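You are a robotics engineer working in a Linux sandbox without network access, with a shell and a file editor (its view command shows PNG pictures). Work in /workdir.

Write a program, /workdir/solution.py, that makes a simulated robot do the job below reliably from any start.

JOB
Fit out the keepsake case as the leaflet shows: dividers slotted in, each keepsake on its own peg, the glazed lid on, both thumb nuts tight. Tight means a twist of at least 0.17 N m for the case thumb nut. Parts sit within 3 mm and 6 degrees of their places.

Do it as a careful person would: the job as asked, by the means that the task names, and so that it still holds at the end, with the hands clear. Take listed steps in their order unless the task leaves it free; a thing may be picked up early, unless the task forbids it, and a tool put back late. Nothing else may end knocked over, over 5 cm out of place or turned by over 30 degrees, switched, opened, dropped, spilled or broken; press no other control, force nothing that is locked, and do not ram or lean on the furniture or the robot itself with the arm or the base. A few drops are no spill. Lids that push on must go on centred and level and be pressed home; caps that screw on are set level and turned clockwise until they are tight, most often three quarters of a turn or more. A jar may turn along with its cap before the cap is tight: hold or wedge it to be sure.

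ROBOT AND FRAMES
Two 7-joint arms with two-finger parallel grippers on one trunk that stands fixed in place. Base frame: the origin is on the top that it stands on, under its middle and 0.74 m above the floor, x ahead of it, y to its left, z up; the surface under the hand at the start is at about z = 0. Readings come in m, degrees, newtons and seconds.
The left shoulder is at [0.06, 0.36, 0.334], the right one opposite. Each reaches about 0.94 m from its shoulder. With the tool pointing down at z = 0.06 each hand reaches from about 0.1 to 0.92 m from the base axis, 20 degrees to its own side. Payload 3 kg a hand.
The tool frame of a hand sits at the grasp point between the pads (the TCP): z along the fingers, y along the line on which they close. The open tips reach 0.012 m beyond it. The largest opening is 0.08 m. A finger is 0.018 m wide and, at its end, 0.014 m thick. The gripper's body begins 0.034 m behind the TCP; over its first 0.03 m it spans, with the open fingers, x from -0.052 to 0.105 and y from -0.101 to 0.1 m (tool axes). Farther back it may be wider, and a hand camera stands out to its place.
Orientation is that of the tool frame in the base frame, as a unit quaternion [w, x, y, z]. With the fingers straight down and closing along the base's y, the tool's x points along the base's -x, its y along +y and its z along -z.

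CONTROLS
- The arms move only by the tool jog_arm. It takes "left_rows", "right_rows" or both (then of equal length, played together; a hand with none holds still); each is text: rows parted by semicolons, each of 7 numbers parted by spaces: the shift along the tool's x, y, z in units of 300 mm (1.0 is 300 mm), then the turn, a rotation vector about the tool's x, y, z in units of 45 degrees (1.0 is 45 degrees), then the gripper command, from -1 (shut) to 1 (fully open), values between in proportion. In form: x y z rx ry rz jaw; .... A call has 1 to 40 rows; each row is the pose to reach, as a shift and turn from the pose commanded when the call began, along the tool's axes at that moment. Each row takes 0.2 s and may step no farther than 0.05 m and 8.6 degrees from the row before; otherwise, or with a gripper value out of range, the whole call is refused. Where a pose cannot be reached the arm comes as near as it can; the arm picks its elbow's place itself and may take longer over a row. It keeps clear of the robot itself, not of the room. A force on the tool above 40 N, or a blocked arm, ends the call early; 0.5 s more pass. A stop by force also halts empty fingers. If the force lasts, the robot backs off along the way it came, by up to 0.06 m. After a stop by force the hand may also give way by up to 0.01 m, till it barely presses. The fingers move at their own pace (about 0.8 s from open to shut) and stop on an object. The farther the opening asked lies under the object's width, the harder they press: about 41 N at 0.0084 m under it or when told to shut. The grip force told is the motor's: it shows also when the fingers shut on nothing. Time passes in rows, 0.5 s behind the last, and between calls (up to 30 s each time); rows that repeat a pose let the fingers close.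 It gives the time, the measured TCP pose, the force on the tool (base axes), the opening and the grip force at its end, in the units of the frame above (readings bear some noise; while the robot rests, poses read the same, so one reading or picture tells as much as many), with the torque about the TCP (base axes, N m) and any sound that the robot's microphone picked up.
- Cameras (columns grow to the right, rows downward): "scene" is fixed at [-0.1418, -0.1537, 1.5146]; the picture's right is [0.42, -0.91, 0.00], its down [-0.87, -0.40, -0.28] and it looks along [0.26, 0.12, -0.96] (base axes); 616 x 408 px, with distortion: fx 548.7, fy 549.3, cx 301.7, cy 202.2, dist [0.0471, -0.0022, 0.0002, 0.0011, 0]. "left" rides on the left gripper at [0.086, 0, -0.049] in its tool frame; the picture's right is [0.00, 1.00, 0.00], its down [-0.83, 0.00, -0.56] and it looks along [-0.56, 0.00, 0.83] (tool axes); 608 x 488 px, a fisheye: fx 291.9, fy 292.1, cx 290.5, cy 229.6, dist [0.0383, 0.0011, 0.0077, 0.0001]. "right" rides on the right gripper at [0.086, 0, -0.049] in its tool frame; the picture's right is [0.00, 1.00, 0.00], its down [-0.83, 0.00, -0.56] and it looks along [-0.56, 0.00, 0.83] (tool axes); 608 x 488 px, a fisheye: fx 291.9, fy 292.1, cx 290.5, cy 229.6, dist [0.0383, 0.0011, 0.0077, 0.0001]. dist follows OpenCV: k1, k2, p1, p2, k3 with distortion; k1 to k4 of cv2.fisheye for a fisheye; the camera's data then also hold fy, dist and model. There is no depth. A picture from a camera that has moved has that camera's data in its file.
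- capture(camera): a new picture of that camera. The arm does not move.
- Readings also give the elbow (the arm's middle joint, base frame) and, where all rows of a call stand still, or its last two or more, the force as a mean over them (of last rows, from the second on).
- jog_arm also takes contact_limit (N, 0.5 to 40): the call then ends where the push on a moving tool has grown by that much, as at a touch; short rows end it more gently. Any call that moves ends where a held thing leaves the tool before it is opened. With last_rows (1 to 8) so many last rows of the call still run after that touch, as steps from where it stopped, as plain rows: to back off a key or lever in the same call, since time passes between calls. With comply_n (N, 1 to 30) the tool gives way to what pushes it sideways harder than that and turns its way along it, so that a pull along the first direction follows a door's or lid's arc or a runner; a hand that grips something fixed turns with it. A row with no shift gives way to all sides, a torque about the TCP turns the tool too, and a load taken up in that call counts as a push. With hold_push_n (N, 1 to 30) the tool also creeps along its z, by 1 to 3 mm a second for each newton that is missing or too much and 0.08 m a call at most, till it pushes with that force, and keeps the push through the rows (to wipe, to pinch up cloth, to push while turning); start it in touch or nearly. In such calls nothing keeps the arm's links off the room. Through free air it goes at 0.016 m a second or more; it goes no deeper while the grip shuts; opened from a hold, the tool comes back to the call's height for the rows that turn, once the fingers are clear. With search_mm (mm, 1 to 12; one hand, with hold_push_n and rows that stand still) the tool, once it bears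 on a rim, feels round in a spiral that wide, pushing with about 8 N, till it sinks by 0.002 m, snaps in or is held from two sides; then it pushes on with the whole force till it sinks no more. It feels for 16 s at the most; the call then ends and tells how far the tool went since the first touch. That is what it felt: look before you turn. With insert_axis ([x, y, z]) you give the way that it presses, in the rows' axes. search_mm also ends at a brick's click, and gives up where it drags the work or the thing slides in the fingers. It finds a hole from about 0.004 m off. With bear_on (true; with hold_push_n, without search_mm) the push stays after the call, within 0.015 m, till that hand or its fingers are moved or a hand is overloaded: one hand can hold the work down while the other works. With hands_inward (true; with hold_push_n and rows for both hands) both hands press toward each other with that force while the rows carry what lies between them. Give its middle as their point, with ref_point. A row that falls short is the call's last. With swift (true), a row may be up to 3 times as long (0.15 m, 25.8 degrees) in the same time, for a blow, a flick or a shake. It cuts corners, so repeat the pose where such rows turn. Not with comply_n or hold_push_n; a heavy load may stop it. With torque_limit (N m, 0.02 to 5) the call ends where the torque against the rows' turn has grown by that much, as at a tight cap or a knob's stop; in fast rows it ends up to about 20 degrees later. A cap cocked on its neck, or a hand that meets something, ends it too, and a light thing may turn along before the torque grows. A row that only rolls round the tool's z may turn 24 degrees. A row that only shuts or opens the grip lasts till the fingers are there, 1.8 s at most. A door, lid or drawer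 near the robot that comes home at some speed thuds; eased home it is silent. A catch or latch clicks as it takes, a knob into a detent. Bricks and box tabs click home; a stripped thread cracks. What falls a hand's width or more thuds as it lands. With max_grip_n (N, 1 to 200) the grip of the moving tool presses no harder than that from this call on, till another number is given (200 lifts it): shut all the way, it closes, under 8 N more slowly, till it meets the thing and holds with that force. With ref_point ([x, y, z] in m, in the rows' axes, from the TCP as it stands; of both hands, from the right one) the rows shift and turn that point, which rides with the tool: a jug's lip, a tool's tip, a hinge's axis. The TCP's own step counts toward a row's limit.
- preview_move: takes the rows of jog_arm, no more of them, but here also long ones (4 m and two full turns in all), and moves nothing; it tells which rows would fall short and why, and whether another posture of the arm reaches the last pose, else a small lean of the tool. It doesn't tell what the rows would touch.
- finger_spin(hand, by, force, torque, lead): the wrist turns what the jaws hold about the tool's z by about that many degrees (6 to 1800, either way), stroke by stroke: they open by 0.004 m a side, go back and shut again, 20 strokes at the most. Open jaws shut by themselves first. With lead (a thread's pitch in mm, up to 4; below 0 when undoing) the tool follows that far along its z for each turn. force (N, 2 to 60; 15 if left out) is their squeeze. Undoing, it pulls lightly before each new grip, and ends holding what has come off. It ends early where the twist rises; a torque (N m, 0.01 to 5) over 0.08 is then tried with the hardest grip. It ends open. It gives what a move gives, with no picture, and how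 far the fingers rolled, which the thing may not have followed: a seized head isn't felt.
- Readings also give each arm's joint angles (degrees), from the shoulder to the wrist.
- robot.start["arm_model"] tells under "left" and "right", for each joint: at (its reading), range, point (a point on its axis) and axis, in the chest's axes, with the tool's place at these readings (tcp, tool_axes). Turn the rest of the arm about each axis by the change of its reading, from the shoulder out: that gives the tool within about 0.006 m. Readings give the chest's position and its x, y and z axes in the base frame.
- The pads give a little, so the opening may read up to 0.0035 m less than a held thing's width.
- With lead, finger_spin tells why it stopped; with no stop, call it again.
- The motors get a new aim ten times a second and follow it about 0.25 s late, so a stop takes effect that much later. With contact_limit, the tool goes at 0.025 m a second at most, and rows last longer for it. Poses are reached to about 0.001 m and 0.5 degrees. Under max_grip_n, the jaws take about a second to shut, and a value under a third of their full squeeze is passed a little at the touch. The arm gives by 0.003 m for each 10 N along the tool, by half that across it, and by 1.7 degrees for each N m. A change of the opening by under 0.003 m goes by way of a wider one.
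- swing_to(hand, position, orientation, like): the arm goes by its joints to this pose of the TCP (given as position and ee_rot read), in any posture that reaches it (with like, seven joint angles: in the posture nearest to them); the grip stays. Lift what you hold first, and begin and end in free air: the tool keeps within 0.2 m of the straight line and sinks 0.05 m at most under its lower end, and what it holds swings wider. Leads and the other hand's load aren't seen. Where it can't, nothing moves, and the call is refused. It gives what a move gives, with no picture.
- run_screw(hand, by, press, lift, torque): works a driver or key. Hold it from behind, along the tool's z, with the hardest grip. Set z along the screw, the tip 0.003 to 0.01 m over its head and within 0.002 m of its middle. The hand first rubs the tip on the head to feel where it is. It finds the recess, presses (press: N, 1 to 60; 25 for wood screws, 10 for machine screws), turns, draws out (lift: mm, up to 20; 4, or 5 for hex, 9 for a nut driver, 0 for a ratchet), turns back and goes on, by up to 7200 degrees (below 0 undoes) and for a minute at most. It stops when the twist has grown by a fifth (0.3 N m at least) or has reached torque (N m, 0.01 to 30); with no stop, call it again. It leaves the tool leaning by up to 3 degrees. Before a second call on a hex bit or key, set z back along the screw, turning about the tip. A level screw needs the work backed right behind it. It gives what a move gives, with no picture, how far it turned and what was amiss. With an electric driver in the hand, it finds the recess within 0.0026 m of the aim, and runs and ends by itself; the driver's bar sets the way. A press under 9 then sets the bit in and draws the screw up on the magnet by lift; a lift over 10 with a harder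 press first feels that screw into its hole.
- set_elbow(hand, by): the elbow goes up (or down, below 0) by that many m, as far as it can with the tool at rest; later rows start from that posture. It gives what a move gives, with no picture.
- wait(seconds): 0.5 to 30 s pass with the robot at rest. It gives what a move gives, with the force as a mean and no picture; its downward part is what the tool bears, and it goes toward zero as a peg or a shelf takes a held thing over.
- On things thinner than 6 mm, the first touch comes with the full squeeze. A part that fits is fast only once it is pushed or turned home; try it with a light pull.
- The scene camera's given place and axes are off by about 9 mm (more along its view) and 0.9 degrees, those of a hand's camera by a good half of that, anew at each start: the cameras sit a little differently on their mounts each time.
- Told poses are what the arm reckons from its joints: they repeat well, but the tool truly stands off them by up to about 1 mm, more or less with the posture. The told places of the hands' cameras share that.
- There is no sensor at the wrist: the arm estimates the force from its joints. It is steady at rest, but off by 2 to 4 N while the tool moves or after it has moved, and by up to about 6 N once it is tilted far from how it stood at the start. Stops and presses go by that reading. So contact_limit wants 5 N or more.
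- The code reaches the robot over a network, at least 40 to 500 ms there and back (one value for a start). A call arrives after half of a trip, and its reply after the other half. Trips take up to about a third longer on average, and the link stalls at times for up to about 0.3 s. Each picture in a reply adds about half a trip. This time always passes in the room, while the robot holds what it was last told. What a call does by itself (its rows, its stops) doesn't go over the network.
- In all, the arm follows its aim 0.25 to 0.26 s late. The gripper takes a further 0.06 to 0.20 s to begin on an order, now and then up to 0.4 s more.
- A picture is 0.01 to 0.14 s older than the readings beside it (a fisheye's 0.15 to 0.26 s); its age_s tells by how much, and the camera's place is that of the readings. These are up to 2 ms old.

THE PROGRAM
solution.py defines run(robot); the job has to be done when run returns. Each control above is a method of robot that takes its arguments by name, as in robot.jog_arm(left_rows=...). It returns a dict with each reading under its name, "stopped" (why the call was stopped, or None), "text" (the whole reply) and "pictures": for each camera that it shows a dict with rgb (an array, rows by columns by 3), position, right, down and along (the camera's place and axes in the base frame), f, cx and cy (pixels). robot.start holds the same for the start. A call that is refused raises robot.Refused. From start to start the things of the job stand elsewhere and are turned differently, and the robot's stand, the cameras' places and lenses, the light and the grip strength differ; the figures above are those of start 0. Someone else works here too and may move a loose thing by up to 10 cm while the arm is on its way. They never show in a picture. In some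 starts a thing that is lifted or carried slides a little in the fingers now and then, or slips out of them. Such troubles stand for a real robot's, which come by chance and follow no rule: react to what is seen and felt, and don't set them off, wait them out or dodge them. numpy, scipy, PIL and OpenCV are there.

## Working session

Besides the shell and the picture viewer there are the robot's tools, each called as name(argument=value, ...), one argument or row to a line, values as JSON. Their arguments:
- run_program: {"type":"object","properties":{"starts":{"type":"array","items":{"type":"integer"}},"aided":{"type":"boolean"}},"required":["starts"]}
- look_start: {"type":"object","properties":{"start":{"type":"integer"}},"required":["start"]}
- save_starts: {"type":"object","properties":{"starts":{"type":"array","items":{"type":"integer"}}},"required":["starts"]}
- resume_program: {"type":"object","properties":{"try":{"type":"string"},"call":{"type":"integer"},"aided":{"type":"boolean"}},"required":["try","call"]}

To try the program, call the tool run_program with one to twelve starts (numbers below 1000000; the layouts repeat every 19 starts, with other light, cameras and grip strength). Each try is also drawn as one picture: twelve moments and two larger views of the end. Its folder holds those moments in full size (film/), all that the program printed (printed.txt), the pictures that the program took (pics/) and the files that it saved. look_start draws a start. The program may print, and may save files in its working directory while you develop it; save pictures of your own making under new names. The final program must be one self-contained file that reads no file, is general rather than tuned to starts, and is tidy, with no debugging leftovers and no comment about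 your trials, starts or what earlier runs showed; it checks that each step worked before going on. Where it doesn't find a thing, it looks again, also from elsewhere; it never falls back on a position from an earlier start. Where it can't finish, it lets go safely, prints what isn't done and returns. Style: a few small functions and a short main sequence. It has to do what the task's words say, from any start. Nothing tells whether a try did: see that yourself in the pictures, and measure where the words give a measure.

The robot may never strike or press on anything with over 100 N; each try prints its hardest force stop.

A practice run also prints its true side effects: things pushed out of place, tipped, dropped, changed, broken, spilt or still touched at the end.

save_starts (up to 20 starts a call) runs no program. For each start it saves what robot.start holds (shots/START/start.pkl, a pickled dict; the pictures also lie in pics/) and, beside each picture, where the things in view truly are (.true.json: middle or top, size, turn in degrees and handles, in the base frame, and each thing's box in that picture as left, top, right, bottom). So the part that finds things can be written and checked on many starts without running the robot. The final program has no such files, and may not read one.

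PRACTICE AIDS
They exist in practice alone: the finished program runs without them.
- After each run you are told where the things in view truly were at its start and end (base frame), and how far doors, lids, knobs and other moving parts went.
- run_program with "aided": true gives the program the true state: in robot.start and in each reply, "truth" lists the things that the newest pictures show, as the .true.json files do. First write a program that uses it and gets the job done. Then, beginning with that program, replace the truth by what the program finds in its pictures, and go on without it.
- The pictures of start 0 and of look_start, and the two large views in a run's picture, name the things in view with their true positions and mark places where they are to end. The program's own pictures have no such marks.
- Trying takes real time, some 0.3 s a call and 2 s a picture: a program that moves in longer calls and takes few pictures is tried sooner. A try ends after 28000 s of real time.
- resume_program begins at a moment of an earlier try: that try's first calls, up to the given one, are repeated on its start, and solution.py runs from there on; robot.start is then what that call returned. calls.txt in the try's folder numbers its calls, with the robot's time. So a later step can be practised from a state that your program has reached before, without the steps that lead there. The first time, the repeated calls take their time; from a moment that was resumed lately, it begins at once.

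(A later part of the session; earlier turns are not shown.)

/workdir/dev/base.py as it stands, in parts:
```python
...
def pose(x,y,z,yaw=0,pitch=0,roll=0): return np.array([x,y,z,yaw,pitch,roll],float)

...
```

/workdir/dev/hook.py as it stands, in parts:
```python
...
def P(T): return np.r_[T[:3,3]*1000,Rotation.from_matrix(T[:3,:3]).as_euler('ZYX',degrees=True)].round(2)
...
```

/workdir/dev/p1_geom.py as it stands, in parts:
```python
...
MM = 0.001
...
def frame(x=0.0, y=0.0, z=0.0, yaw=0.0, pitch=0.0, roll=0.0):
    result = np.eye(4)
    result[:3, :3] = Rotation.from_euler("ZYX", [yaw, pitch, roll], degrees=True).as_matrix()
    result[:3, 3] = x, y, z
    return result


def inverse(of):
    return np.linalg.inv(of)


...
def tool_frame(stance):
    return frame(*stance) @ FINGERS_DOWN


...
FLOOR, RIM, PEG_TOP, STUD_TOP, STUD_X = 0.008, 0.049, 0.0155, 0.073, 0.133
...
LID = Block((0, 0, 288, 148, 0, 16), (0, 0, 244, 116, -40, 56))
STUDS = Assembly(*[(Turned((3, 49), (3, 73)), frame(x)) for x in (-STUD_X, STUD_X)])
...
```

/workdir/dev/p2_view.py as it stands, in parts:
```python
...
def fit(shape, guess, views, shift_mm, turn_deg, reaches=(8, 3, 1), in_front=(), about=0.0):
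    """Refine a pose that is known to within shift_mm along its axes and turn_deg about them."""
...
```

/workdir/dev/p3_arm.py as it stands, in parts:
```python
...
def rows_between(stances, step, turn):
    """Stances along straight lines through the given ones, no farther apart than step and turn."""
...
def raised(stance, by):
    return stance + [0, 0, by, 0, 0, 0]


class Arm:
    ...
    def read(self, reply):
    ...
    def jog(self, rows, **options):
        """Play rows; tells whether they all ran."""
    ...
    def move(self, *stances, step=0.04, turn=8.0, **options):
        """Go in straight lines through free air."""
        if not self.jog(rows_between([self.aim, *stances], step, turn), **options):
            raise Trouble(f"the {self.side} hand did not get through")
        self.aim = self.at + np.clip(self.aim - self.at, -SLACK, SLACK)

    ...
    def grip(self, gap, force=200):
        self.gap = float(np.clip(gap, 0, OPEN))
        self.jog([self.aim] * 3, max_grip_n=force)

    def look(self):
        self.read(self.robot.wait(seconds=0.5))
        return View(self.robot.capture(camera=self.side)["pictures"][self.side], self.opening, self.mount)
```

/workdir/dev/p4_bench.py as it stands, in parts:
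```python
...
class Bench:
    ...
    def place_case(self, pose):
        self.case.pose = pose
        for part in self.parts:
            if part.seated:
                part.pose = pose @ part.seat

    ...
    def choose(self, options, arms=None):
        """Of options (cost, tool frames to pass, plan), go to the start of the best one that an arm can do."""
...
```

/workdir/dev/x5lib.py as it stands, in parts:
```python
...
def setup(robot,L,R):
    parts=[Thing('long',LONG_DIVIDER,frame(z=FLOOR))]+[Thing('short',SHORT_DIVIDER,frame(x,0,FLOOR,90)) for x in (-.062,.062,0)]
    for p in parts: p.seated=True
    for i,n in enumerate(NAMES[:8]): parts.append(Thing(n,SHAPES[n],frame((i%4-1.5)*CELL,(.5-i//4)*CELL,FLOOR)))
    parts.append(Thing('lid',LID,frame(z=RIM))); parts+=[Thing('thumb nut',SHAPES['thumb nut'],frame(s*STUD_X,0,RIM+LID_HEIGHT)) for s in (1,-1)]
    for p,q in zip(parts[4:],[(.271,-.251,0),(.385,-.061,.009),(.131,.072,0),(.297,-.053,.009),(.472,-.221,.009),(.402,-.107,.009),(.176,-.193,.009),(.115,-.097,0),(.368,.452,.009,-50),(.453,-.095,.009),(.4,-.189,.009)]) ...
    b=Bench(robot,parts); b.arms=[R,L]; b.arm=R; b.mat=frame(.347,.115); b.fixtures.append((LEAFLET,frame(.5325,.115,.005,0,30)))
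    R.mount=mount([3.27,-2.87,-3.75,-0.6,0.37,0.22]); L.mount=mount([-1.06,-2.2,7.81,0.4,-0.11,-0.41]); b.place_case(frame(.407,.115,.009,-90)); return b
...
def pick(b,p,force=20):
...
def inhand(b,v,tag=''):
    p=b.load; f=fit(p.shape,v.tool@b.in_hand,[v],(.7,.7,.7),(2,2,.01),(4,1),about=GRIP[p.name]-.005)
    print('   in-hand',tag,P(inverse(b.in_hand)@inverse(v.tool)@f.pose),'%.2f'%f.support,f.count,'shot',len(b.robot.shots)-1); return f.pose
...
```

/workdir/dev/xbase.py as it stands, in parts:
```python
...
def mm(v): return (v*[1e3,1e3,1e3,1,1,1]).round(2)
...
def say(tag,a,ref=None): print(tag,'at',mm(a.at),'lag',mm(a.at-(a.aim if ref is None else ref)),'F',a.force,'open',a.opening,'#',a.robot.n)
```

```bash
cd /workdir/dev; for f in mk.sh pr.sh hook.py xbase.py devlib.py x1.py x4.py x5lib.py x5.py show.py; do echo "#### $f"; cat $f; done
```

```text
#### mk.sh
#!/bin/bash
# mk.sh test.py : build solution.py from modules + dev hook + test
cd /workdir/dev; cat p[0-9]_*.py hook.py "$@" > ../solution.py; python -c "import ast;ast.parse(open('../solution.py').read())"
#### pr.sh
#!/bin/bash
d=${1:-$(ls -d /workdir/runs/* | tail -1)}; [ -d "$d" ] || d=/workdir/runs/$1
sed "s/np.float64//g; s/'size': [^]]*\], //g; s/'name': //g; s/  */ /g" $d/printed.txt | cut -c1-${2:-230}
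#### hook.py


# ---------------------------------------------------------------- DEV ONLY
import pickle, time
np.set_printoptions(precision=4, suppress=True, linewidth=200)
def P(T): return np.r_[T[:3,3]*1000,Rotation.from_matrix(T[:3,:3]).as_euler('ZYX',degrees=True)].round(2)
def true_pose(t): return frame(*t['centre'][:2],t['foot_top_z'][0],t['yaw'])
class Spy:
    def __init__(s, robot):
        s.r=robot; s.start=robot.start; s.Refused=robot.Refused; s.n=0; s.shots={}; s.last=robot.start; s.truth={}; s.note(robot.start); s.loud=False
    def note(s,r):
        names={t['name'] for t in r.get('truth') or []}
        for n in names: s.truth[n]=[t for t in r['truth'] if t['name']==n]
    def __getattr__(s,name):
        def call(**kw):
            r=getattr(s.r,name)(**kw); s.n+=1
            if name=='capture':
                h=kw['camera']; c=dict(r['pictures'][h]); c.update(truth=r.get('truth'),hand=h,opening=s.last.get(h+'_opening'),call=s.n)
                s.shots[len(s.shots)]=c; s.note(r)
            elif name!='preview_move':
                s.last=r
                extra=[l for l in r['text'].split('\n') if l.strip() and not l.startswith(('left_','right_','chest','time_s','truth','stops so far')) and 'joints allow' not in l]
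                if extra or r['stopped']: print('   #%d %s t=%.0f'%(s.n,name,r['time_s']),r['stopped'],extra)
            elif 'every row is in reach' not in r and s.loud: print('   #%d preview'%s.n,r['text'][:300])
            return r
        return call
    def dump(s,**more):
        for c in s.shots.values(): c['rgb']=cv2.imencode('.png',c['rgb'])[1]
        pickle.dump(dict(shots=s.shots,**more),open('shots.pkl','wb'))
#### xbase.py
def calibrate(arm, case):
    x,y=case[:2,3]; s=-arm.sign; views=[]
    for p in [(x+.04,y,.2,0,15,0),(x+.01,y,.115,0,10,0),(x,y+s*.045,.125,s*90,0,0),(x,y-s*.045,.125,-s*70,0,0)]:
        arm.move(np.array(p)); views.append(arm.look())
    arm.mount,f=fit_mount(views,case); print('mount',P(arm.mount),P(f.pose),f[1:])
    return f.pose
def run(robot):
    robot=Spy(robot); L,R=Arm(robot,'left'),Arm(robot,'right')
    try: main(robot,L,R)
    except Exception:
        import traceback; print(traceback.format_exc())
    robot.dump(mount=dict(left=L.mount,right=R.mount))
def S(*a): return np.array([*a,0,0,0][:6],float)
def goto(a,st,z=.14):
    a.move(raised(a.aim,max(0,z-a.aim[2]))); a.move(*a.arc(a.aim,raised(st,max(0,z-st[2]))),st)
def park(a): goto(a,S(.40,a.sign*.55,.38),.2)
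def mm(v): return (v*[1e3,1e3,1e3,1,1,1]).round(2)
def mount(p): return frame(*np.array(p[:3])*MM,*p[3:])
def say(tag,a,ref=None): print(tag,'at',mm(a.at),'lag',mm(a.at-(a.aim if ref is None else ref)),'F',a.force,'open',a.opening,'#',a.robot.n)
#### devlib.py
import pickle, glob, sys, time, json, os
D=os.path.dirname(os.path.abspath(__file__))
for f in sorted(glob.glob(D+'/p[0-9]_*.py')): exec(compile(open(f).read(),f,'exec'))
np.set_printoptions(precision=4,suppress=True,linewidth=200)
def grid(ims,n,out='/tmp/a.png'):
    h=max(i.shape[0] for i in ims); w=max(i.shape[1] for i in ims)
    W=np.zeros((h*((len(ims)+n-1)//n),w*n,3),np.uint8)
    for k,i in enumerate(ims): W[k//n*h:k//n*h+i.shape[0],k%n*w:k%n*w+i.shape[1]]=i
    cv2.imwrite(out,W)
def overlay(view,items,size=None,out=300,label='',gain=1.0):
    """items: (shape,pose); crop round the first unless size is None"""
    pts=[view.project(apply(p,edge_scan(s,p,view)[0])) for s,p in items]
    if size is None: o=np.zeros(2); sc=out/608; w,h=608,488
    else:
        s,p=items[0]; c=apply(p,[0,0,getattr(s,'height',0.02)/2]); w=h=size/np.linalg.norm(c-view.camera[:3,3])*300; o=view.project(c)-w/2; sc=out/w
    im=cv2.warpAffine(view.image[...,::-1],np.array([[sc,0,-o[0]*sc],[0,sc,-o[1]*sc]]),(int(w*sc),int(h*sc)),flags=cv2.INTER_CUBIC)
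    im=(255*(np.clip(im,0,255)/255)**(1/gain)).astype(np.uint8)
    for q,col in zip(pts,itertools.cycle([(0,255,0),(0,0,255),(255,255,0)])):
        for p in q: cv2.circle(im,tuple(np.round((p-o)*sc*16).astype(int)),12,col,-1,cv2.LINE_AA,4)
    im=np.ascontiguousarray(im[::-1,::-1]); cv2.putText(im,label,(3,13),0,.45,(0,255,255),1); return im
def P(T): return np.r_[T[:3,3]*1000,Rotation.from_matrix(T[:3,:3]).as_euler('ZYX',degrees=True)].round(2)
def true_pose(t): return frame(*t['centre'][:2],t['foot_top_z'][0],t['yaw'])
def load(path):
    s=pickle.load(open(path,'rb')); T={}
    for c in s.values():
        for t in c.get('truth') or []: T.setdefault(t['name'],[]); (t not in T[t['name']]) and T[t['name']].append(t)
    return s,T

def loadrun(run):
    d=pickle.load(open(f'{D}/../runs/{run}/shots.pkl','rb'))
    for c in d['shots'].values(): c['rgb']=cv2.imdecode(c['rgb'],1)
    return d
#### x1.py
def calibrate(arm, case):
    x,y=case[:2,3]; s=-arm.sign; views=[]
    for p in [(x+.04,y,.2,0,15,0),(x+.01,y,.115,0,10,0),(x,y+s*.045,.125,s*90,0,0),(x,y-s*.045,.125,-s*70,0,0)]:
        arm.move(np.array(p)); views.append(arm.look())
    arm.mount,f=fit_mount(views,case); print('mount',P(arm.mount),P(f.pose),f[1:])
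    return f.pose
def run(robot):
    robot=Spy(robot); L,R=Arm(robot,'left'),Arm(robot,'right')
    try: main(robot,L,R)
    except Exception:
        import traceback; print(traceback.format_exc())
    robot.dump(mount=dict(left=L.mount,right=R.mount))
def main(robot,L,R):
    case=true_pose(robot.truth['keepsake case'][0]); T=dict(robot.truth)
    for a in (L,R):
        a.move(raised(a.at,.36-a.at[2])); a.move(np.array([.40,a.sign*.55,.38,0,0,0]))
    case=calibrate(R,case)
    jobs=[(LONG_DIVIDER,true_pose(T['long divider'][0]),frame(z=FLOOR),0.0,90)]+[(SHORT_DIVIDER,true_pose(t),frame(x,0,FLOOR,90),0.02,0) for t,x in zip(T['short divider'],(-.062,.062,0))]
    for shape,pose,goal,off,yaw in jobs:
        print('=====',robot.n,len(robot.shots))
        g=pose@frame(-off,0,0.026,180)   # camera toward -y
        st=R.stance(g@FINGERS_DOWN); R.gap=.024
        R.move(raised(R.at,.14-R.at[2])); R.move(*R.arc(R.at,raised(st,.14-st[2])),raised(st,.05))
        f=fit(shape,pose,[R.look()],(1,2,.5),(1,.3,1)); print('pick fit',P(f.pose),f[1:]); pose=f.pose
        g=pose@frame(-off,0,0.026,180); st=R.stance(g@FINGERS_DOWN); st[4:]=0
        R.move(st,step=.02); R.grip(0); print('gripped',R.opening,R.force,R.at)
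        held=inverse(R.tool)@pose
        R.move(raised(R.at,.03),step=.01); R.move(raised(R.at,.08))
        v=R.look(); nominal=FINGERS_DOWN@frame(yaw=180)@frame(off,0,-0.026)
        f=fit(shape,v.tool@nominal,[v],(1,.5,.5),(.5,.5,.5)); held=inverse(v.tool)@f.pose; print('in hand',P(inverse(nominal)@held),f[1:],R.opening)
        opts=[case@goal@frame(yaw=k)@frame(z=.048) for k in (0,180)]
        want=min(opts,key=lambda w:abs(wrap(R.stance(w@inverse(held))[3]-yaw))); goal=inverse(case)@want
        st=R.stance(want@inverse(held))
        R.move(*R.arc(R.at,raised(st,.14-st[2])),st)
        for i in range(4):
            v=R.look()
            f=fit(shape,v.tool@held,[v],(1,.5,.3),(.5,.3,.5),(3,1)); held=inverse(v.tool)@f.pose
            c=fit(CASE,case,[v],(2,2,.5),(.15,.15,.5),in_front=[(shape,f.pose)]); case=c.pose
            e=inverse(case@goal)@f.pose; print('hover',i,'err',P(e),'case',P(case),c[1:],'held',P(inverse(nominal)@held),f[1:])
            if np.abs(P(e)[:2]).max()<.12 and abs(P(e)[3])<.06: break
            R.move(R.stance(case@goal@inverse(f.pose)@R.tool))
        top=R.at.copy(); st=raised(top,-.012)
        ok=R.jog(rows_between([top,st],.001,8)); print('entry',ok,(R.at-st)*[1e3,1e3,1e3,1,1,1],R.force)
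        R.look()
        if R.at[2]-st[2]>.002:
            R.move(raised(R.at,.003))
            ok=R.jog([R.at]*2,hold_push_n=8,search_mm=2); print('search',ok,(R.at-st)*[1e3,1e3,1e3,1,1,1],R.force)
            R.look()
        st=raised(R.at,top[2]-.048-.001-R.at[2])
        ok=R.jog(rows_between([R.at,st],.0015,8),contact_limit=15); print('down',ok,(R.at-st)*[1e3,1e3,1e3,1,1,1],R.force)
        R.look()
        R.grip(.016); R.move(raised(R.at,.07)); v=R.look()
        c=fit(CASE,case,[v],(2,2,.5),(.15,.15,.5)); print('case after',P(c.pose),c[1:]); case=c.pose
        print(robot.truth.get('long divider'),robot.truth.get('short divider'))
#### x4.py
def main(robot,L,R):
    R.mount=mount([3.27,-2.87,-3.75,-0.6,0.37,0.22]); case=frame(.407,.115,.009,-90)
    park(R); case=calibrate(L,case)
    lid=frame(.368,.452,.009,-49.5); vs=[]
    for p in (S(.42,.45,.2,0,15),S(.40,.45,.15,-60,10)):
        goto(L,p); vs.append(L.look())
    f=fit(LID,lid,vs,(3,3,1),(1,1,2)); lid=f.pose; print('lid',P(lid),f[1:])
    g=lid@frame(0,.066,.016+.003,0)@FINGERS_DOWN; st=L.stance(g); L.gap=.036
    goto(L,raised(st,.02),.1); L.look()
    ok=L.jog(rows_between([L.aim,raised(st,-.009)],.001,8),contact_limit=6); say('touch glass',L)
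    L.move(raised(L.at,.0015)); v=L.look(); L.grip(0); L.grip(0); say('gripped',L); v=L.look()
    held=inverse(v.tool)@lid; f=fit(LID,lid,[v],(1,1,.5),(.5,.5,.5)); print('on ground',P(inverse(lid)@f.pose),f[1:])
    L.move(raised(L.aim,.02),step=.004); say('lifted',L); print(robot.last['left_wrist_torque']); L.move(raised(L.aim,.08),step=.02); v=L.look()
    f=fit(LID,v.tool@held,[v],(1,1,3),(3,1,1)); print('in air',P(inverse(v.tool@held)@f.pose),f[1:],robot.truth['glazed case lid']); held=inverse(v.tool)@f.pose
    goal=frame(z=RIM+.024+.008)
    goto(L,L.stance(case@goal@inverse(held))+[0,0,0,0,0,0],.13)
    for i in range(2):
        v=L.look()
        f=fit(LID,v.tool@held,[v],(.5,.5,1),(1,.3,.3),(3,1)); held=inverse(v.tool)@f.pose
        c=fit(CASE,level(case),[v],(1,1,.5),(.15,.15,.3),(3,1),in_front=[(LID,f.pose)])
        print('hover err',P(inverse(c.pose@goal)@f.pose),'case',P(c.pose),c[1:],f[1:],robot.truth['glazed case lid'])
        L.move(L.stance(c.pose@goal@inverse(f.pose)@L.tool))
    top=L.aim.copy(); st=raised(top,-.013)
    L.jog(rows_between([top,st],.001,8),contact_limit=6); say('entry',L,st); L.look()
    if L.at[2]-st[2]>.002:
        L.jog([L.aim]*2,hold_push_n=8,search_mm=2); say('search',L,st); L.look()
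    st=raised(L.aim,top[2]-.032-.002-L.aim[2])
    L.jog(rows_between([L.aim,st],.0015,8),contact_limit=12); say('down',L,st)
    L.grip(.03); L.move(raised(L.aim,.08)); L.look(); print(robot.truth['glazed case lid'],robot.truth['keepsake case'])
    park(L); print('NUTS from',robot.n)
    sh=SHAPES['thumb nut']
    for xy,sx in (((.453,-.095),1),((.4,-.189),-1)):
        pose=frame(*xy,MAT_Z); R.gap=.04
        goto(R,S(xy[0]+.07,xy[1],.10)); vs=[R.look()]; R.move(S(*xy,.06)); vs.append(R.look())
        f=fit(sh,pose,vs,(3,3,1),(.1,.1,.01)); pose=f.pose; print('nut',P(pose),f[1:])
        R.move(S(*pose[:2,3],pose[2,3]+.0135),step=.02); R.grip(0); R.grip(0); v=R.look(); held=inverse(v.tool)@pose; print('held',P(held),R.opening)
        held=frame(held[0,3],0,held[2,3])@FINGERS_DOWN
        stud=apply(case,[sx*STUD_X,0,STUD_TOP]); goto(R,S(*stud[:2],stud[2]+.0135+.02),.13)
        v=R.look(); c=fit(LID,case@frame(z=RIM),[v],(2,2,.5),(.15,.15,.3)); print('lid seen',P(c.pose),c[1:])
        st=R.stance(frame(*stud)@inverse(held)); R.move(raised(st,.004)); R.look()
        R.jog(rows_between([R.aim,raised(st,-.008)],.0007,8),contact_limit=6); say('on stud',R,st); R.look(); print(robot.truth['case thumb nut'])
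        for k in range(3):
            r=R.read(robot.finger_spin(hand='right',by=720,force=20,torque=.25,lead=1.0)); R.aim=R.at; say('spun',R,st); R.gap=.04; R.look(); print(robot.truth['case thumb nut'])
            if k==0: print({k:v for k,v in r.items() if not k.startswith(('left','right_j','chest')) and k not in('text','truth')})
        R.grip(.04); R.move(raised(R.aim,.05)); R.look()
#### x5lib.py
NAMES=list(SHAPES)
GRIP=dict(zip(NAMES,np.array([21.5,24,35,33,34,32,31,26,13.5])*MM))
def setup(robot,L,R):
    parts=[Thing('long',LONG_DIVIDER,frame(z=FLOOR))]+[Thing('short',SHORT_DIVIDER,frame(x,0,FLOOR,90)) for x in (-.062,.062,0)]
    for p in parts: p.seated=True
    for i,n in enumerate(NAMES[:8]): parts.append(Thing(n,SHAPES[n],frame((i%4-1.5)*CELL,(.5-i//4)*CELL,FLOOR)))
    parts.append(Thing('lid',LID,frame(z=RIM))); parts+=[Thing('thumb nut',SHAPES['thumb nut'],frame(s*STUD_X,0,RIM+LID_HEIGHT)) for s in (1,-1)]
    for p,q in zip(parts[4:],[(.271,-.251,0),(.385,-.061,.009),(.131,.072,0),(.297,-.053,.009),(.472,-.221,.009),(.402,-.107,.009),(.176,-.193,.009),(.115,-.097,0),(.368,.452,.009,-50),(.453,-.095,.009),(.4,-.189,.009)]): p.pose=frame(*q)
    b=Bench(robot,parts); b.arms=[R,L]; b.arm=R; b.mat=frame(.347,.115); b.fixtures.append((LEAFLET,frame(.5325,.115,.005,0,30)))
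    R.mount=mount([3.27,-2.87,-3.75,-0.6,0.37,0.22]); L.mount=mount([-1.06,-2.2,7.81,0.4,-0.11,-0.41]); b.place_case(frame(.407,.115,.009,-90)); return b
def front(b,p): return b.obstacles(p)+[(MAT,b.mat@frame(z=-MM))]
def pick(b,p,force=20):
    h=GRIP[p.name]; gap=2*p.shape.radius+.014; opts=[]; t0=time.time()
    for yaw in range(0,360,15):
        g=p.pose@frame(z=h,yaw=yaw)@FINGERS_DOWN; tools=[g@frame(z=-.11),g@frame(z=-.04),g]
        hid=np.mean([blocked(sh,apply(inverse(po)@p.pose,p.shape.skin()),apply(inverse(po)@g,CAMERA_MOUNT[:3,3])) for sh,po in front(b,p)],axis=0)>0
        opts.append((b.cramp(tools+[g@frame(z=-.02)],gap,p)+3*hid.mean(),tools,inverse(g)@p.pose))
    for a in b.arms: a.gap=gap
    m=b.choose(opts); a=b.arm; vs=[]; z0=p.pose[2,3]
    for back in (None,.04,0):
        if back is not None: a.move(a.stance(p.pose@inverse(m.plan)@frame(z=-back)),step=.02)
        vs.append(a.look()); f=fit(p.shape,frame(*p.pose[:2,3],z0),vs,(2,2,.7),(.1,.1,.01),in_front=front(b,p)); p.pose=f.pose
        print(p.name,a.side,'yaw %.0f cost %.1f'%(a.aim[3],m.cost),P(f.pose)[:3],'%.2f'%f.support,'shot',len(b.robot.shots)-1)
    held=inverse(vs[-1].tool)@p.pose; held[1,3]=0
    a.grip(0,force); a.grip(0,force); b.load,b.in_hand=p,held
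    a.move(raised(a.aim,.02),step=.005); say('held',a); print('   grip',b.robot.last[a.side+'_grip_force'],'in hand',P(held)[:3])
def inhand(b,v,tag=''):
    p=b.load; f=fit(p.shape,v.tool@b.in_hand,[v],(.7,.7,.7),(2,2,.01),(4,1),about=GRIP[p.name]-.005)
    print('   in-hand',tag,P(inverse(b.in_hand)@inverse(v.tool)@f.pose),'%.2f'%f.support,f.count,'shot',len(b.robot.shots)-1); return f.pose
def drop_to(a,goal,above):
    a.move(raised(goal,above),step=.01); a.jog(rows_between([a.aim,raised(goal,-.002)],.001,8),contact_limit=7); return (a.at[2]-goal[2])*1e3
def place(b,p,trials):
    a=b.arm; opts=[]; gap=a.opening+.0035
    for yaw in range(0,360,15):
        for roll in (0,-3,3,-5,5) if p.name in('urchin shell','painted egg') else (0,):
            seat=p.seat@frame(yaw=yaw,roll=roll,z=.01*abs(np.radians(roll)))@frame(yaw=-heading(FINGERS_DOWN@b.in_hand))
            t=b.case.pose@seat@inverse(b.in_hand); room=b.room(apply(t,hand_points(gap)))
            opts.append((4-min(room*1e3,5)*1.5+abs(roll)*.05,[frame(z=.05)@t,t],(seat,room,roll)))
    m=b.choose(opts,[a]); seat=m.plan[0]; print('   place yaw %.0f room %.1f roll %d'%(m.stances[1][3],m.plan[1]*1e3,m.plan[2]))
    v=a.look(); pose=inhand(b,v)
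    c=fit(CASE,level(b.case.pose,MAT_Z),[v],(2,2,.7),(.15,.15,.5),in_front=[(p.shape,pose)]+[(q.shape,q.pose) for q in b.parts if q.seated]); print('   case',P(c.pose),c[1:])
    goal=a.stance(c.pose@seat@inverse(b.in_hand)@inverse(v.tool)@a.tool)
    for d in trials:
        off=np.r_[tool_frame(goal)[:3,:3]@np.array([d[0],d[1],0])*MM,0,0,0]; off[2]=0
        z=drop_to(a,goal+off,.011); print('   offset',d,'height left %.1f'%z,'F',a.force,'lag',mm(a.at-goal-off)[:2])
        if d is not trials[-1]: a.move(raised(goal+off,.011),step=.005)
    inhand(b,a.look(),'down')
    a.grip(a.opening+.0035); say('   released',a); b.load=None; p.seated=True; b.place_case(level(c.pose,MAT_Z))
    a.move(raised(a.aim,.02),step=.005); a.move(raised(a.aim,.04)); a.grip(.04); v=a.look()
    print('   truth',[(t['centre'],t['tilt'],t['foot_top_z']) for t in b.robot.truth[p.name]],P(p.pose)[:2],b.robot.truth['keepsake case'][0]['centre'],'shot',len(b.robot.shots)-1)
#### x5.py
def main(robot,L,R):
    robot.loud=True; b=setup(robot,L,R)
    for p in b.parts[4:12]:
        print('=====',p.name,robot.n)
        try:
            pick(b,p)
            place(b,p,{'thread reel':[(1.5,0),(2.5,0),(-2,0),(0,2),(0,0)],'chess pawn':[(0,1.5),(0,-2.5),(-2.5,0),(0,0)],'toy lighthouse':[(0,2),(0,-2),(2,0),(-2,0),(0,0)]}.get(p.name,[(0,0)]))
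        except Trouble as e:
            print('TROUBLE',e); b.load=None; b.arm.grip(b.arm.opening+.004); b.arm.move(raised(b.arm.aim,.06))
    b.park()
#### show.py
import sys
from vis import *
s=pickle.load(open(sys.argv[1],'rb'))
names=sys.argv[2].split(',') if len(sys.argv)>2 else list(s)
grid([np.ascontiguousarray(s[n]['rgb'][::-1,::-1,::-1]) for n in names],3,'/tmp/a.png')
```

```bash
cd /workdir; ls; ls runs; ls shots/0 shots/0/pics; cat shots/0/pics/*scene*.true.json | head -60; du -sh runs
```

```text
dev
pics
runs
shots
solution.py
start0
002_start0
003_start0
004_start0
005_start16
006_start0
007_start1
007_start4
008_start0
009_start0
010_start0
011_start0
012_start0
013_start0
014_start0
015_start0
shots/0:
pics
start.pkl

shots/0/pics:
000_left.json
000_left.png
000_left.true.json
000_right.json
000_right.png
000_right.true.json
000_scene.json
000_scene.png
000_scene.true.json
{"time_s": 0.0, "things": [{"name": "keepsake case", "centre": [0.407, 0.115, 0.046], "size": [0.288, 0.148, 0.073], "yaw": -90.0, "tilt": 0, "foot_top_z": [0.009, 0.082], "box": [242, 98, 355, 187]}, {"name": "long divider", "centre": [0.289, 0.115, 0.022], "size": [0.249, 0.004, 0.026], "yaw": -90.0, "tilt": 0, "foot_top_z": [0.009, 0.035], "box": [242, 160, 322, 197]}, {"name": "short divider", "centre": [0.242, 0.195, 0.022], "size": [0.125, 0.004, 0.026], "yaw": -90.0, "tilt": 0, "foot_top_z": [0.009, 0.035], "box": [229, 171, 270, 192]}, {"name": "short divider", "centre": [0.242, 0.035, 0.022], "size": [0.125, 0.004, 0.026], "yaw": -90.0, "tilt": 0, "foot_top_z": [0.009, 0.035], "box": [280, 193, 321, 214]}, {"name": "short divider", "centre": [0.197, 0.115, 0.022], "size": [0.125, 0.004, 0.026], "yaw": -90.0, "tilt": 0, "foot_top_z": [0.009, 0.035], "box": [247, 197, 289, 217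]}, {"name": "urchin shell", "centre": [0.271, -0.251, 0.011], "size": [0.03, 0.03, 0.022], "yaw": 7.0, "tilt": 0, "foot_top_z": [0.0, 0.022], "box": [392, 231, 403, 242]}, {"name": "pine cone", "centre": [0.385, -0.061, 0.028], "size": [0.026, 0.026, 0.037], "yaw": -73.0, "tilt": 0, "foot_top_z": [0.009, 0.046], "box": [346, 169, 356, 179]}, {"name": "thread reel", "centre": [0.131, 0.072, 0.016], "size": [0.026, 0.026, 0.032], "yaw": 82.0, "tilt": 0, "foot_top_z": [0.0, 0.032], "box": [267, 228, 277, 240]}, {"name": "table bell", "centre": [0.297, -0.053, 0.027], "size": [0.028, 0.028, 0.036], "yaw": -177.0, "tilt": 0, "foot_top_z": [0.009, 0.045], "box": [332, 196, 341, 205]}, {"name": "bottle cork", "centre": [0.472, -0.221, 0.027], "size": [0.027, 0.027, 0.035], "yaw": -78.0, "tilt": 0, "foot_top_z": [0.009, 0.044], "box": [410, 163, 421, 175]}, {"name": "chess pawn", "centre": [0.402, -0.107, 0.028], "size": [0.026, 0.026, 0.038], "yaw": -66.0, "tilt": 0, "foot_top_z": [0.009, 0.047], "box": [363, 170, 372, 180]}, {"name": "toy lighthouse", "centre": [0.176, -0.193, 0.028], "size": [0.024, 0.024, 0.038], "yaw": -145.0, "tilt": 0, "foot_top_z": [0.009, 0.047], "box": [361, 253, 370, 263]}, {"name": "painted egg", "centre": [0.115, -0.097, 0.017], "size": [0.026, 0.026, 0.035], "yaw": 172.0, "tilt": 0, "foot_top_z": [0.0, 0.035], "box": [320, 259, 329, 270]}, {"name": "glazed case lid", "centre": [0.368, 0.452, 0.017], "size": [0.288, 0.148, 0.016], "yaw": -50.0, "tilt": 0, "foot_top_z": [0.009, 0.025], "box": [145, 76, 244, 147]}, {"name": "case thumb nut", "centre": [0.453, -0.095, 0.014], "size": [0.025, 0.025, 0.01], "yaw": 23.0, "tilt": 0, "foot_top_z": [0.009, 0.019], "box": [367, 154, 376, 164]}, {"name": "case thumb nut", "centre": [0.4, -0.189, 0.014], "size":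 [0.025, 0.025, 0.01], "yaw": -60.0, "tilt": 0, "foot_top_z": [0.009, 0.019], "box": [389, 183, 399, 192]}]}340M	runs
```

```bash
cd /workdir/dev; cat > x7.py <<'EOF'
def main(robot,L,R):
    robot.loud=True; b=setup(robot,L,R); b.parts[12].seated=True; b.place_case(b.case.pose)
    for p,trials in zip(b.parts[13:],([(2.5,0),(1.5,0),(0,-2),(0,0)],[(0,0)])):
        print('=====',p.name,robot.n)
        pick(b,p,40); a=b.arm
        top=b.case.pose@frame(p.seat[0,3],0,STUD_TOP)
        opts=[]
        for yaw in range(0,360,30):
            t=top@frame(yaw=yaw)@inverse(b.in_hand); opts.append((0,[frame(z=.02)@t,t],yaw))
        m=b.choose(opts,[a]); v=a.look(); pose=inhand(b,v)
        c=fit(LID,b.case.pose@frame(z=RIM),[v],(2,2,.7),(.15,.15,.5),in_front=[(p.shape,pose)]); print('   lid',P(c.pose),c[1:])
        c=fit(STUDS,b.case.pose,[v],(2,2,.3),(.01,.01,.01),in_front=[(p.shape,pose),(LID,b.case.pose@frame(z=RIM))]); print('   studs',P(c.pose),c[1:])
        goal=m.stances[1]
        for d in trials:
            off=np.r_[tool_frame(goal)[:3,:3]@np.array([d[0],d[1],0])*MM,0,0,0]; off[2]=0
            a.move(raised(goal+off,.003),step=.01); a.jog(rows_between([a.aim,raised(goal+off,-.008)],.001,8),contact_limit=6)
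            print('   offset',d,'height %.1f'%((a.at[2]-goal[2])*1e3),'F',a.force,'lag',mm(a.at-goal-off)[:2]); a.look(); print('  ',robot.truth['case thumb nut'])
            if d is not trials[-1]: a.move(raised(goal+off,.003),step=.005)
        for k in range(3):
            r=a.read(robot.finger_spin(hand=a.side,by=720,force=20,torque=.25,lead=1.0)); a.aim=a.at; say('spun',a,goal); a.gap=a.opening; a.look(); print(robot.truth['case thumb nut'])
            if k==0: print({k:v for k,v in r.items() if not k.startswith(('left','right_j','chest')) and k not in('text','truth')})
        b.load=None; a.grip(.04); a.move(raised(a.aim,.05)); a.look()
EOF
./mk.sh xbase.py x5lib.py x7.py
```

```text
(no output)
```

resume_program(
  try="011_start0",
  call=202,
  aided=true,
)

```text
start 0: the program ran to its end; ended at 485 s after 73 calls; force stops 0; side effects: kc nut1 is still touched; picture: runs/016_start0/film.png
truly, at the start (base frame, m): keepsake case middle [0.407, 0.115, 0.046], turned -90.0 degrees; long divider middle [0.289, 0.115, 0.022], turned -90.0 degrees; short divider middle [0.242, 0.195, 0.022], turned -90.0 degrees; short divider middle [0.242, 0.035, 0.022], turned -90.0 degrees; short divider middle [0.197, 0.115, 0.022], turned -90.0 degrees; urchin shell middle [0.271, -0.251, 0.011], turned 7.0 degrees; pine cone middle [0.385, -0.061, 0.028], turned -73.0 degrees; thread reel middle [0.131, 0.072, 0.016], turned 82.0 degrees; table bell middle [0.297, -0.053, 0.027], turned -177.0 degrees; bottle cork middle [0.472, -0.221, 0.027], turned -78.0 degrees; chess pawn middle [0.402, -0.107, 0.028], turned -66.0 degrees; toy lighthouse middle [0.176, -0.193, 0.028], turned -145.0 degrees; painted egg middle [0.115, -0.097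, 0.017], turned 172.0 degrees; glazed case lid middle [0.368, 0.452, 0.017], turned -50.0 degrees; case thumb nut middle [0.453, -0.095, 0.014], turned 23.0 degrees; case thumb nut middle [0.4, -0.189, 0.014], turned -60.0 degrees
truly, at the end (base frame, m): keepsake case middle [0.408, 0.112, 0.046], turned -90.0 degrees; long divider middle [0.408, 0.112, 0.03], turned -90.0 degrees; short divider middle [0.408, 0.174, 0.03], turned -180.0 degrees; short divider middle [0.408, 0.05, 0.03], turned -180.0 degrees; short divider middle [0.408, 0.112, 0.03], turned -180.0 degrees; urchin shell middle [0.271, -0.251, 0.011], turned 7.0 degrees; pine cone middle [0.385, -0.061, 0.028], turned -72.0 degrees; thread reel middle [0.131, 0.072, 0.016], turned 82.0 degrees; table bell middle [0.297, -0.053, 0.027], turned -177.0 degrees; bottle cork middle [0.472, -0.221, 0.027], turned -78.0 degrees; chess pawn middle [0.402, -0.107, 0.028], turned -66.0 degrees; toy lighthouse middle [0.176, -0.193, 0.028], turned -145.0 degrees; painted egg middle [0.115, -0.097, 0.017], turned 172.0 degrees; glazed case lid middle [0.408, 0.112, 0.067], turned -90.0 degrees; case thumb nut middle [0.408, -0.021, 0.08], turned 30.0 degrees; case thumb nut middle [0.4, -0.189, 0.034], turned -60.0 degrees
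; it does with the tool turned by [4.0, -15.0, 0.0] degrees about the base axes)
   #65 preview right hand would fall short: row 9, 10, 11, 12, 13, 14, 15, 16, 17, 18, 19 (row 9: the arm would meet the other arm; short by 0.033 m and 2.0 degrees; another posture of the arm reaches the last pose)
   #66 preview right hand would fall short: row 9, 10, 11, 12, 13, 14, 15, 16, 17, 18, 19 (row 9: the arm would meet the other arm; short by 0.033 m and 4.0 degrees; another posture of the arm reaches the last pose)
   #67 preview right hand would fall short: row 9, 10, 11, 12, 13, 14, 15, 16, 17, 18, 19 (row 9: the arm would meet the other arm; short by 0.034 m and 5.0 degrees; another posture of the arm reaches the last pose)
   #68 preview right hand would fall short: row 9, 10, 11, 12, 13, 14, 15, 16, 17, 18, 19 (row 9: the arm would meet the other arm; short by 0.034 m and 7.0 degrees; another posture of the arm reaches the last pose)
   #69 preview right hand would fall short: row 9, 10, 11, 12, 13, 14, 15, 16, 17, 18, 19 (row 9: the arm would meet the other arm; short by 0.033 m and 7.0 degrees; another posture of the arm reaches the last pose)
   #70 preview right hand would fall short: row 9, 10, 11, 12, 13, 14, 15, 16, 17, 18, 19 (row 9: the arm would meet the other arm; short by 0.034 m and 9.0 degrees; another posture of the arm reaches the last pose)
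   #71 preview right hand would fall short: row 9, 10, 11, 12, 13, 14, 15, 16, 17, 18, 19 (row 9: the arm would meet the other arm; short by 0.033 m and 9.0 degrees; another posture of the arm reaches the last pose)
   #72 preview right hand would fall short: row 15, 16, 17, 18, 19, 20, 21, 22, 23, 24, 25, 26, 27, 28 (row 15: the arm would meet the other arm; short by 0.015 m and 5.0 degrees; no clear posture reaches the last pose from here; it does with the tool turned by [-4.0, -14.0, 0.0] degrees about the base axes)
   #73 preview right hand would fall short: row 15, 16, 17, 18, 19, 20, 21, 22, 23, 24, 25, 26, 27, 28 (row 15: the arm would meet the other arm; short by 0.014 m and 5.0 degrees; another posture of the arm reaches the last pose)
Traceback (most recent call last):
  File "solution.py", line 581, in run
    try: main(robot,L,R)
         ~~~~^^^^^^^^^^^
  File "solution.py", line 651, in main
    m=b.choose(opts,[a]); v=a.look(); pose=inhand(b,v)
  File "solution.py", line 537, in choose
    raise Trouble("no hand finds room to get there")
<run_path>.Trouble: no hand finds room to get there
```

```bash
cd /workdir/dev; ./pr.sh 016_start0 420 | head -70
```

```text
===== thumb nut 0
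thumb nut right yaw 75 cost 1.0 [453.49 -95.55 8.67] 0.96 shot 0
thumb nut right yaw 75 cost 1.0 [453.41 -95.41 8.27] 0.94 shot 1
thumb nut right yaw 75 cost 1.0 [452.93 -95.59 8.66] 0.91 shot 2
held at [453.8 -95.2 42.3 75.05 0.07 -0.09] lag [ 0.39 0.21 0.5 0.05 0.07 -0.1 ] F [-0.4 0.2 -1. ] open 0.0238 # 13
 grip 41.0 in hand [ 0.51 0. 13.64]
 in-hand [-0.29 0.16 0.03 0. 0.86 -0.18] 0.95 63 shot 3
 lid [407.48 114.95 58.47 -90.02 0.1 0.01] ((0.9492753623188406), 138)
 studs [406.44 109.4 8.88 -90. 0. 0. ] ((0.7924528301886793), 53)
 #19 jog_arm t=291 stopped in row 6 (right hand): the force on the tool changed by as much as was asked; the commanded pose now lies on the row's line, as far along as the tool got ["stopped in row 6 (right hand): the force on the tool changed by as much as was asked; the commanded pose now lies on the row's line, as far along as the tool got"]
 offset (2.5, 0) height -1.5 F [-1.3 0.1 0.6] lag [-0.48 -0.08]
 [{'case thumb nut', 'centre': [0.406, -0.019, 0.086], 'yaw': 26.0, 'tilt': 0, 'foot_top_z': [0.081, 0.091]}, {'case thumb nut', 'centre': [0.4, -0.189, 0.014], 'yaw': -60.0, 'tilt': 0, 'foot_top_z': [0.009, 0.019]}]
 #24 jog_arm t=296 stopped in row 9 (right hand): the force on the tool changed by as much as was asked; the commanded pose now lies on the row's line, as far along as the tool got ["stopped in row 9 (right hand): the force on the tool changed by as much as was asked; the commanded pose now lies on the row's line, as far along as the tool got"]
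 offset (1.5, 0) height -1.8 F [-0.9 0.9 1. ] lag [0.66 0.35]
 [{'case thumb nut', 'centre': [0.407, -0.019, 0.086], 'yaw': 29.0, 'tilt': 1, 'foot_top_z': [0.081, 0.091]}, {'case thumb nut', 'centre': [0.4, -0.189, 0.014], 'yaw': -60.0, 'tilt': 0, 'foot_top_z': [0.009, 0.019]}]
 #29 jog_arm t=300 stopped in row 5 (right hand): the force on the tool changed by as much as was asked; the commanded pose now lies on the row's line, as far along as the tool got ["stopped in row 5 (right hand): the force on the tool changed by as much as was asked; the commanded pose now lies on the row's line, as far along as the tool got"]
 offset (0, -2) height -1.9 F [-0.6 -1.5 -0.4] lag [-0.56 -0.68]
 [{'case thumb nut', 'centre': [0.408, -0.02, 0.086], 'yaw': 28.0, 'tilt': 0, 'foot_top_z': [0.081, 0.091]}, {'case thumb nut', 'centre': [0.4, -0.189, 0.014], 'yaw': -60.0, 'tilt': 0, 'foot_top_z': [0.009, 0.019]}]
 #34 jog_arm t=306 stopped in row 7 (right hand): the force on the tool changed by as much as was asked; the commanded pose now lies on the row's line, as far along as the tool got ["stopped in row 7 (right hand): the force on the tool changed by as much as was asked; the commanded pose now lies on the row's line, as far along as the tool got"]
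 offset (0, 0) height -2.0 F [-0.1 -0.7 0.6] lag [ 0.67 -0.3 ]
 [{'case thumb nut', 'centre': [0.407, -0.019, 0.086], 'yaw': 29.0, 'tilt': 0, 'foot_top_z': [0.081, 0.091]}, {'case thumb nut', 'centre': [0.4, -0.189, 0.014], 'yaw': -60.0, 'tilt': 0, 'foot_top_z': [0.009, 0.019]}]
 #37 finger_spin t=358 None ['fingers rolled: 720.0', 'strokes: 6']
spun at [407.8 -19.8 90.9 75.05 0.18 0.14] lag [ 0.67 -2.3 -4.74 0.1 0.19 0.17] F [-0.1 1.7 -0.7] open 0.0378 # 37
[{'case thumb nut', 'centre': [0.408, -0.02, 0.084], 'yaw': 30.0, 'tilt': 0, 'foot_top_z': [0.079, 0.089]}, {'case thumb nut', 'centre': [0.4, -0.189, 0.014], 'yaw': -60.0, 'tilt': 0, 'foot_top_z': [0.009, 0.019]}]
{'stopped': None, 'time_s': 358.4, 'right_position': [0.4078, -0.0198, 0.0909], 'right_ee_rot': [-0.002, -0.609, 0.793, 0.0], 'right_contact_force': [-0.1, 1.7, -0.7], 'right_mean force': [-0.18, 1.42, -0.92], 'right_wrist_torque': [-0.43, 0.03, -0.12], 'right_opening': 0.0378, 'right_grip_force': 0.0, 'right_elbow': [0.176, -0.24, 0.6151], 'fingers rolled': 720.0, 'strokes': 6, 'pictures': {}}
 #40 finger_spin t=411 None ['fingers rolled: 720.0', 'strokes: 6']
spun at [408. -20.5 89.9 75.05 0.59 0.17] lag [ 0.87 -3. -5.74 0.1 0.6 0.2 ] F [-0.5 -1. 0.1] open 0.0378 # 40
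[{'case thumb nut', 'centre': [0.408, -0.02, 0.082], 'yaw': 30.0, 'tilt': 0, 'foot_top_z': [0.077, 0.087]}, {'case thumb nut', 'centre': [0.4, -0.189, 0.014], 'yaw': -60.0, 'tilt': 0, 'foot_top_z': [0.009, 0.019]}]
 #43 finger_spin t=465 None ['fingers rolled: 720.0', 'strokes: 6']
spun at [407.9 -21.1 87.4 74.79 0.96 -0.13] lag [ 0.77 -3.6 -8.24 -0.15 0.97 -0.1 ] F [ 0.4 -1.5 -0.6] open 0.0378 # 43
[{'case thumb nut', 'centre': [0.408, -0.021, 0.08], 'yaw': 30.0, 'tilt': 0, 'foot_top_z': [0.075, 0.085]}, {'case thumb nut', 'centre': [0.4, -0.189, 0.014], 'yaw': -60.0, 'tilt': 0, 'foot_top_z': [0.009, 0.019]}]
===== thumb nut 49
thumb nut right yaw 105 cost 0.1 [ 400.1 -189.54 9.18] 0.97 shot 12
thumb nut right yaw 105 cost 0.1 [ 400.12 -189.46 8.63] 0.94 shot 13
thumb nut right yaw 105 cost 0.1 [ 400.07 -189.34 8.41] 0.88 shot 14
held at [ 399.7 -189.4 42.8 104.79 0.14 0.18] lag [-0.42 0.06 0.4 -0.21 0.14 0.18] F [-1.1 -1.3 -3.3] open 0.0236 # 62
 grip 40.9 in hand [ 0.01 0. 14.83]
 #63 preview right hand would fall short: row 9, 10, 11, 12, 13, 14, 15, 16, 17, 18, 19 (row 9: the arm would meet the other arm; short by 0.033 m and 2.0 degrees; no clear posture reaches the last pose from here; it does with the tool turned by [-4.0, -14.0, 0.0] degrees about the base axes)
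 #64 preview right hand would fall short: row 9, 10, 11, 12, 13, 14, 15, 16, 17, 18, 19 (row 9: the arm would meet the other arm; short by 0.033 m and 0.0 degrees; no clear posture reaches the last pose from here; it does with the tool turned by [4.0, -15.0, 0.0] degrees about the base axes)
 #65 preview right hand would fall short: row 9, 10, 11, 12, 13, 14, 15, 16, 17, 18, 19 (row 9: the arm would meet the other arm; short by 0.033 m and 2.0 degrees; another posture of the arm reaches the last pose)
 #66 preview right hand would fall short: row 9, 10, 11, 12, 13, 14, 15, 16, 17, 18, 19 (row 9: the arm would meet the other arm; short by 0.033 m and 4.0 degrees; another posture of the arm reaches the last pose)
 #67 preview right hand would fall short: row 9, 10, 11, 12, 13, 14, 15, 16, 17, 18, 19 (row 9: the arm would meet the other arm; short by 0.034 m and 5.0 degrees; another posture of the arm reaches the last pose)
 #68 preview right hand would fall short: row 9, 10, 11, 12, 13, 14, 15, 16, 17, 18, 19 (row 9: the arm would meet the other arm; short by 0.034 m and 7.0 degrees; another posture of the arm reaches the last pose)
 #69 preview right hand would fall short: row 9, 10, 11, 12, 13, 14, 15, 16, 17, 18, 19 (row 9: the arm would meet the other arm; short by 0.033 m and 7.0 degrees; another posture of the arm reaches the last pose)
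 #70 preview right hand would fall short: row 9, 10, 11, 12, 13, 14, 15, 16, 17, 18, 19 (row 9: the arm would meet the other arm; short by 0.034 m and 9.0 degrees; another posture of the arm reaches the last pose)
 #71 preview right hand would fall short: row 9, 10, 11, 12, 13, 14, 15, 16, 17, 18, 19 (row 9: the arm would meet the other arm; short by 0.033 m and 9.0 degrees; another posture of the arm reaches the last pose)
 #72 preview right hand would fall short: row 15, 16, 17, 18, 19, 20, 21, 22, 23, 24, 25, 26, 27, 28 (row 15: the arm would meet the other arm; short by 0.015 m and 5.0 degrees; no clear posture reaches the last pose from here; it does with the tool turned by [-4.0, -14.0, 0.0] degrees about the base axes)
 #73 preview right hand would fall short: row 15, 16, 17, 18, 19, 20, 21, 22, 23, 24, 25, 26, 27, 28 (row 15: the arm would meet the other arm; short by 0.014 m and 5.0 degrees; another posture of the arm reaches the last pose)
Traceback (most recent call last):
 File "solution.py", line 581, in run
 try: main(robot,L,R)
 ~~~~^^^^^^^^^^^
 File "solution.py", line 651, in main
 m=b.choose(opts,[a]); v=a.look(); pose=inhand(b,v)
 File "solution.py", line 537, in choose
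 raise Trouble("no hand finds room to get there")
<run_path>.Trouble: no hand finds room to get there
```

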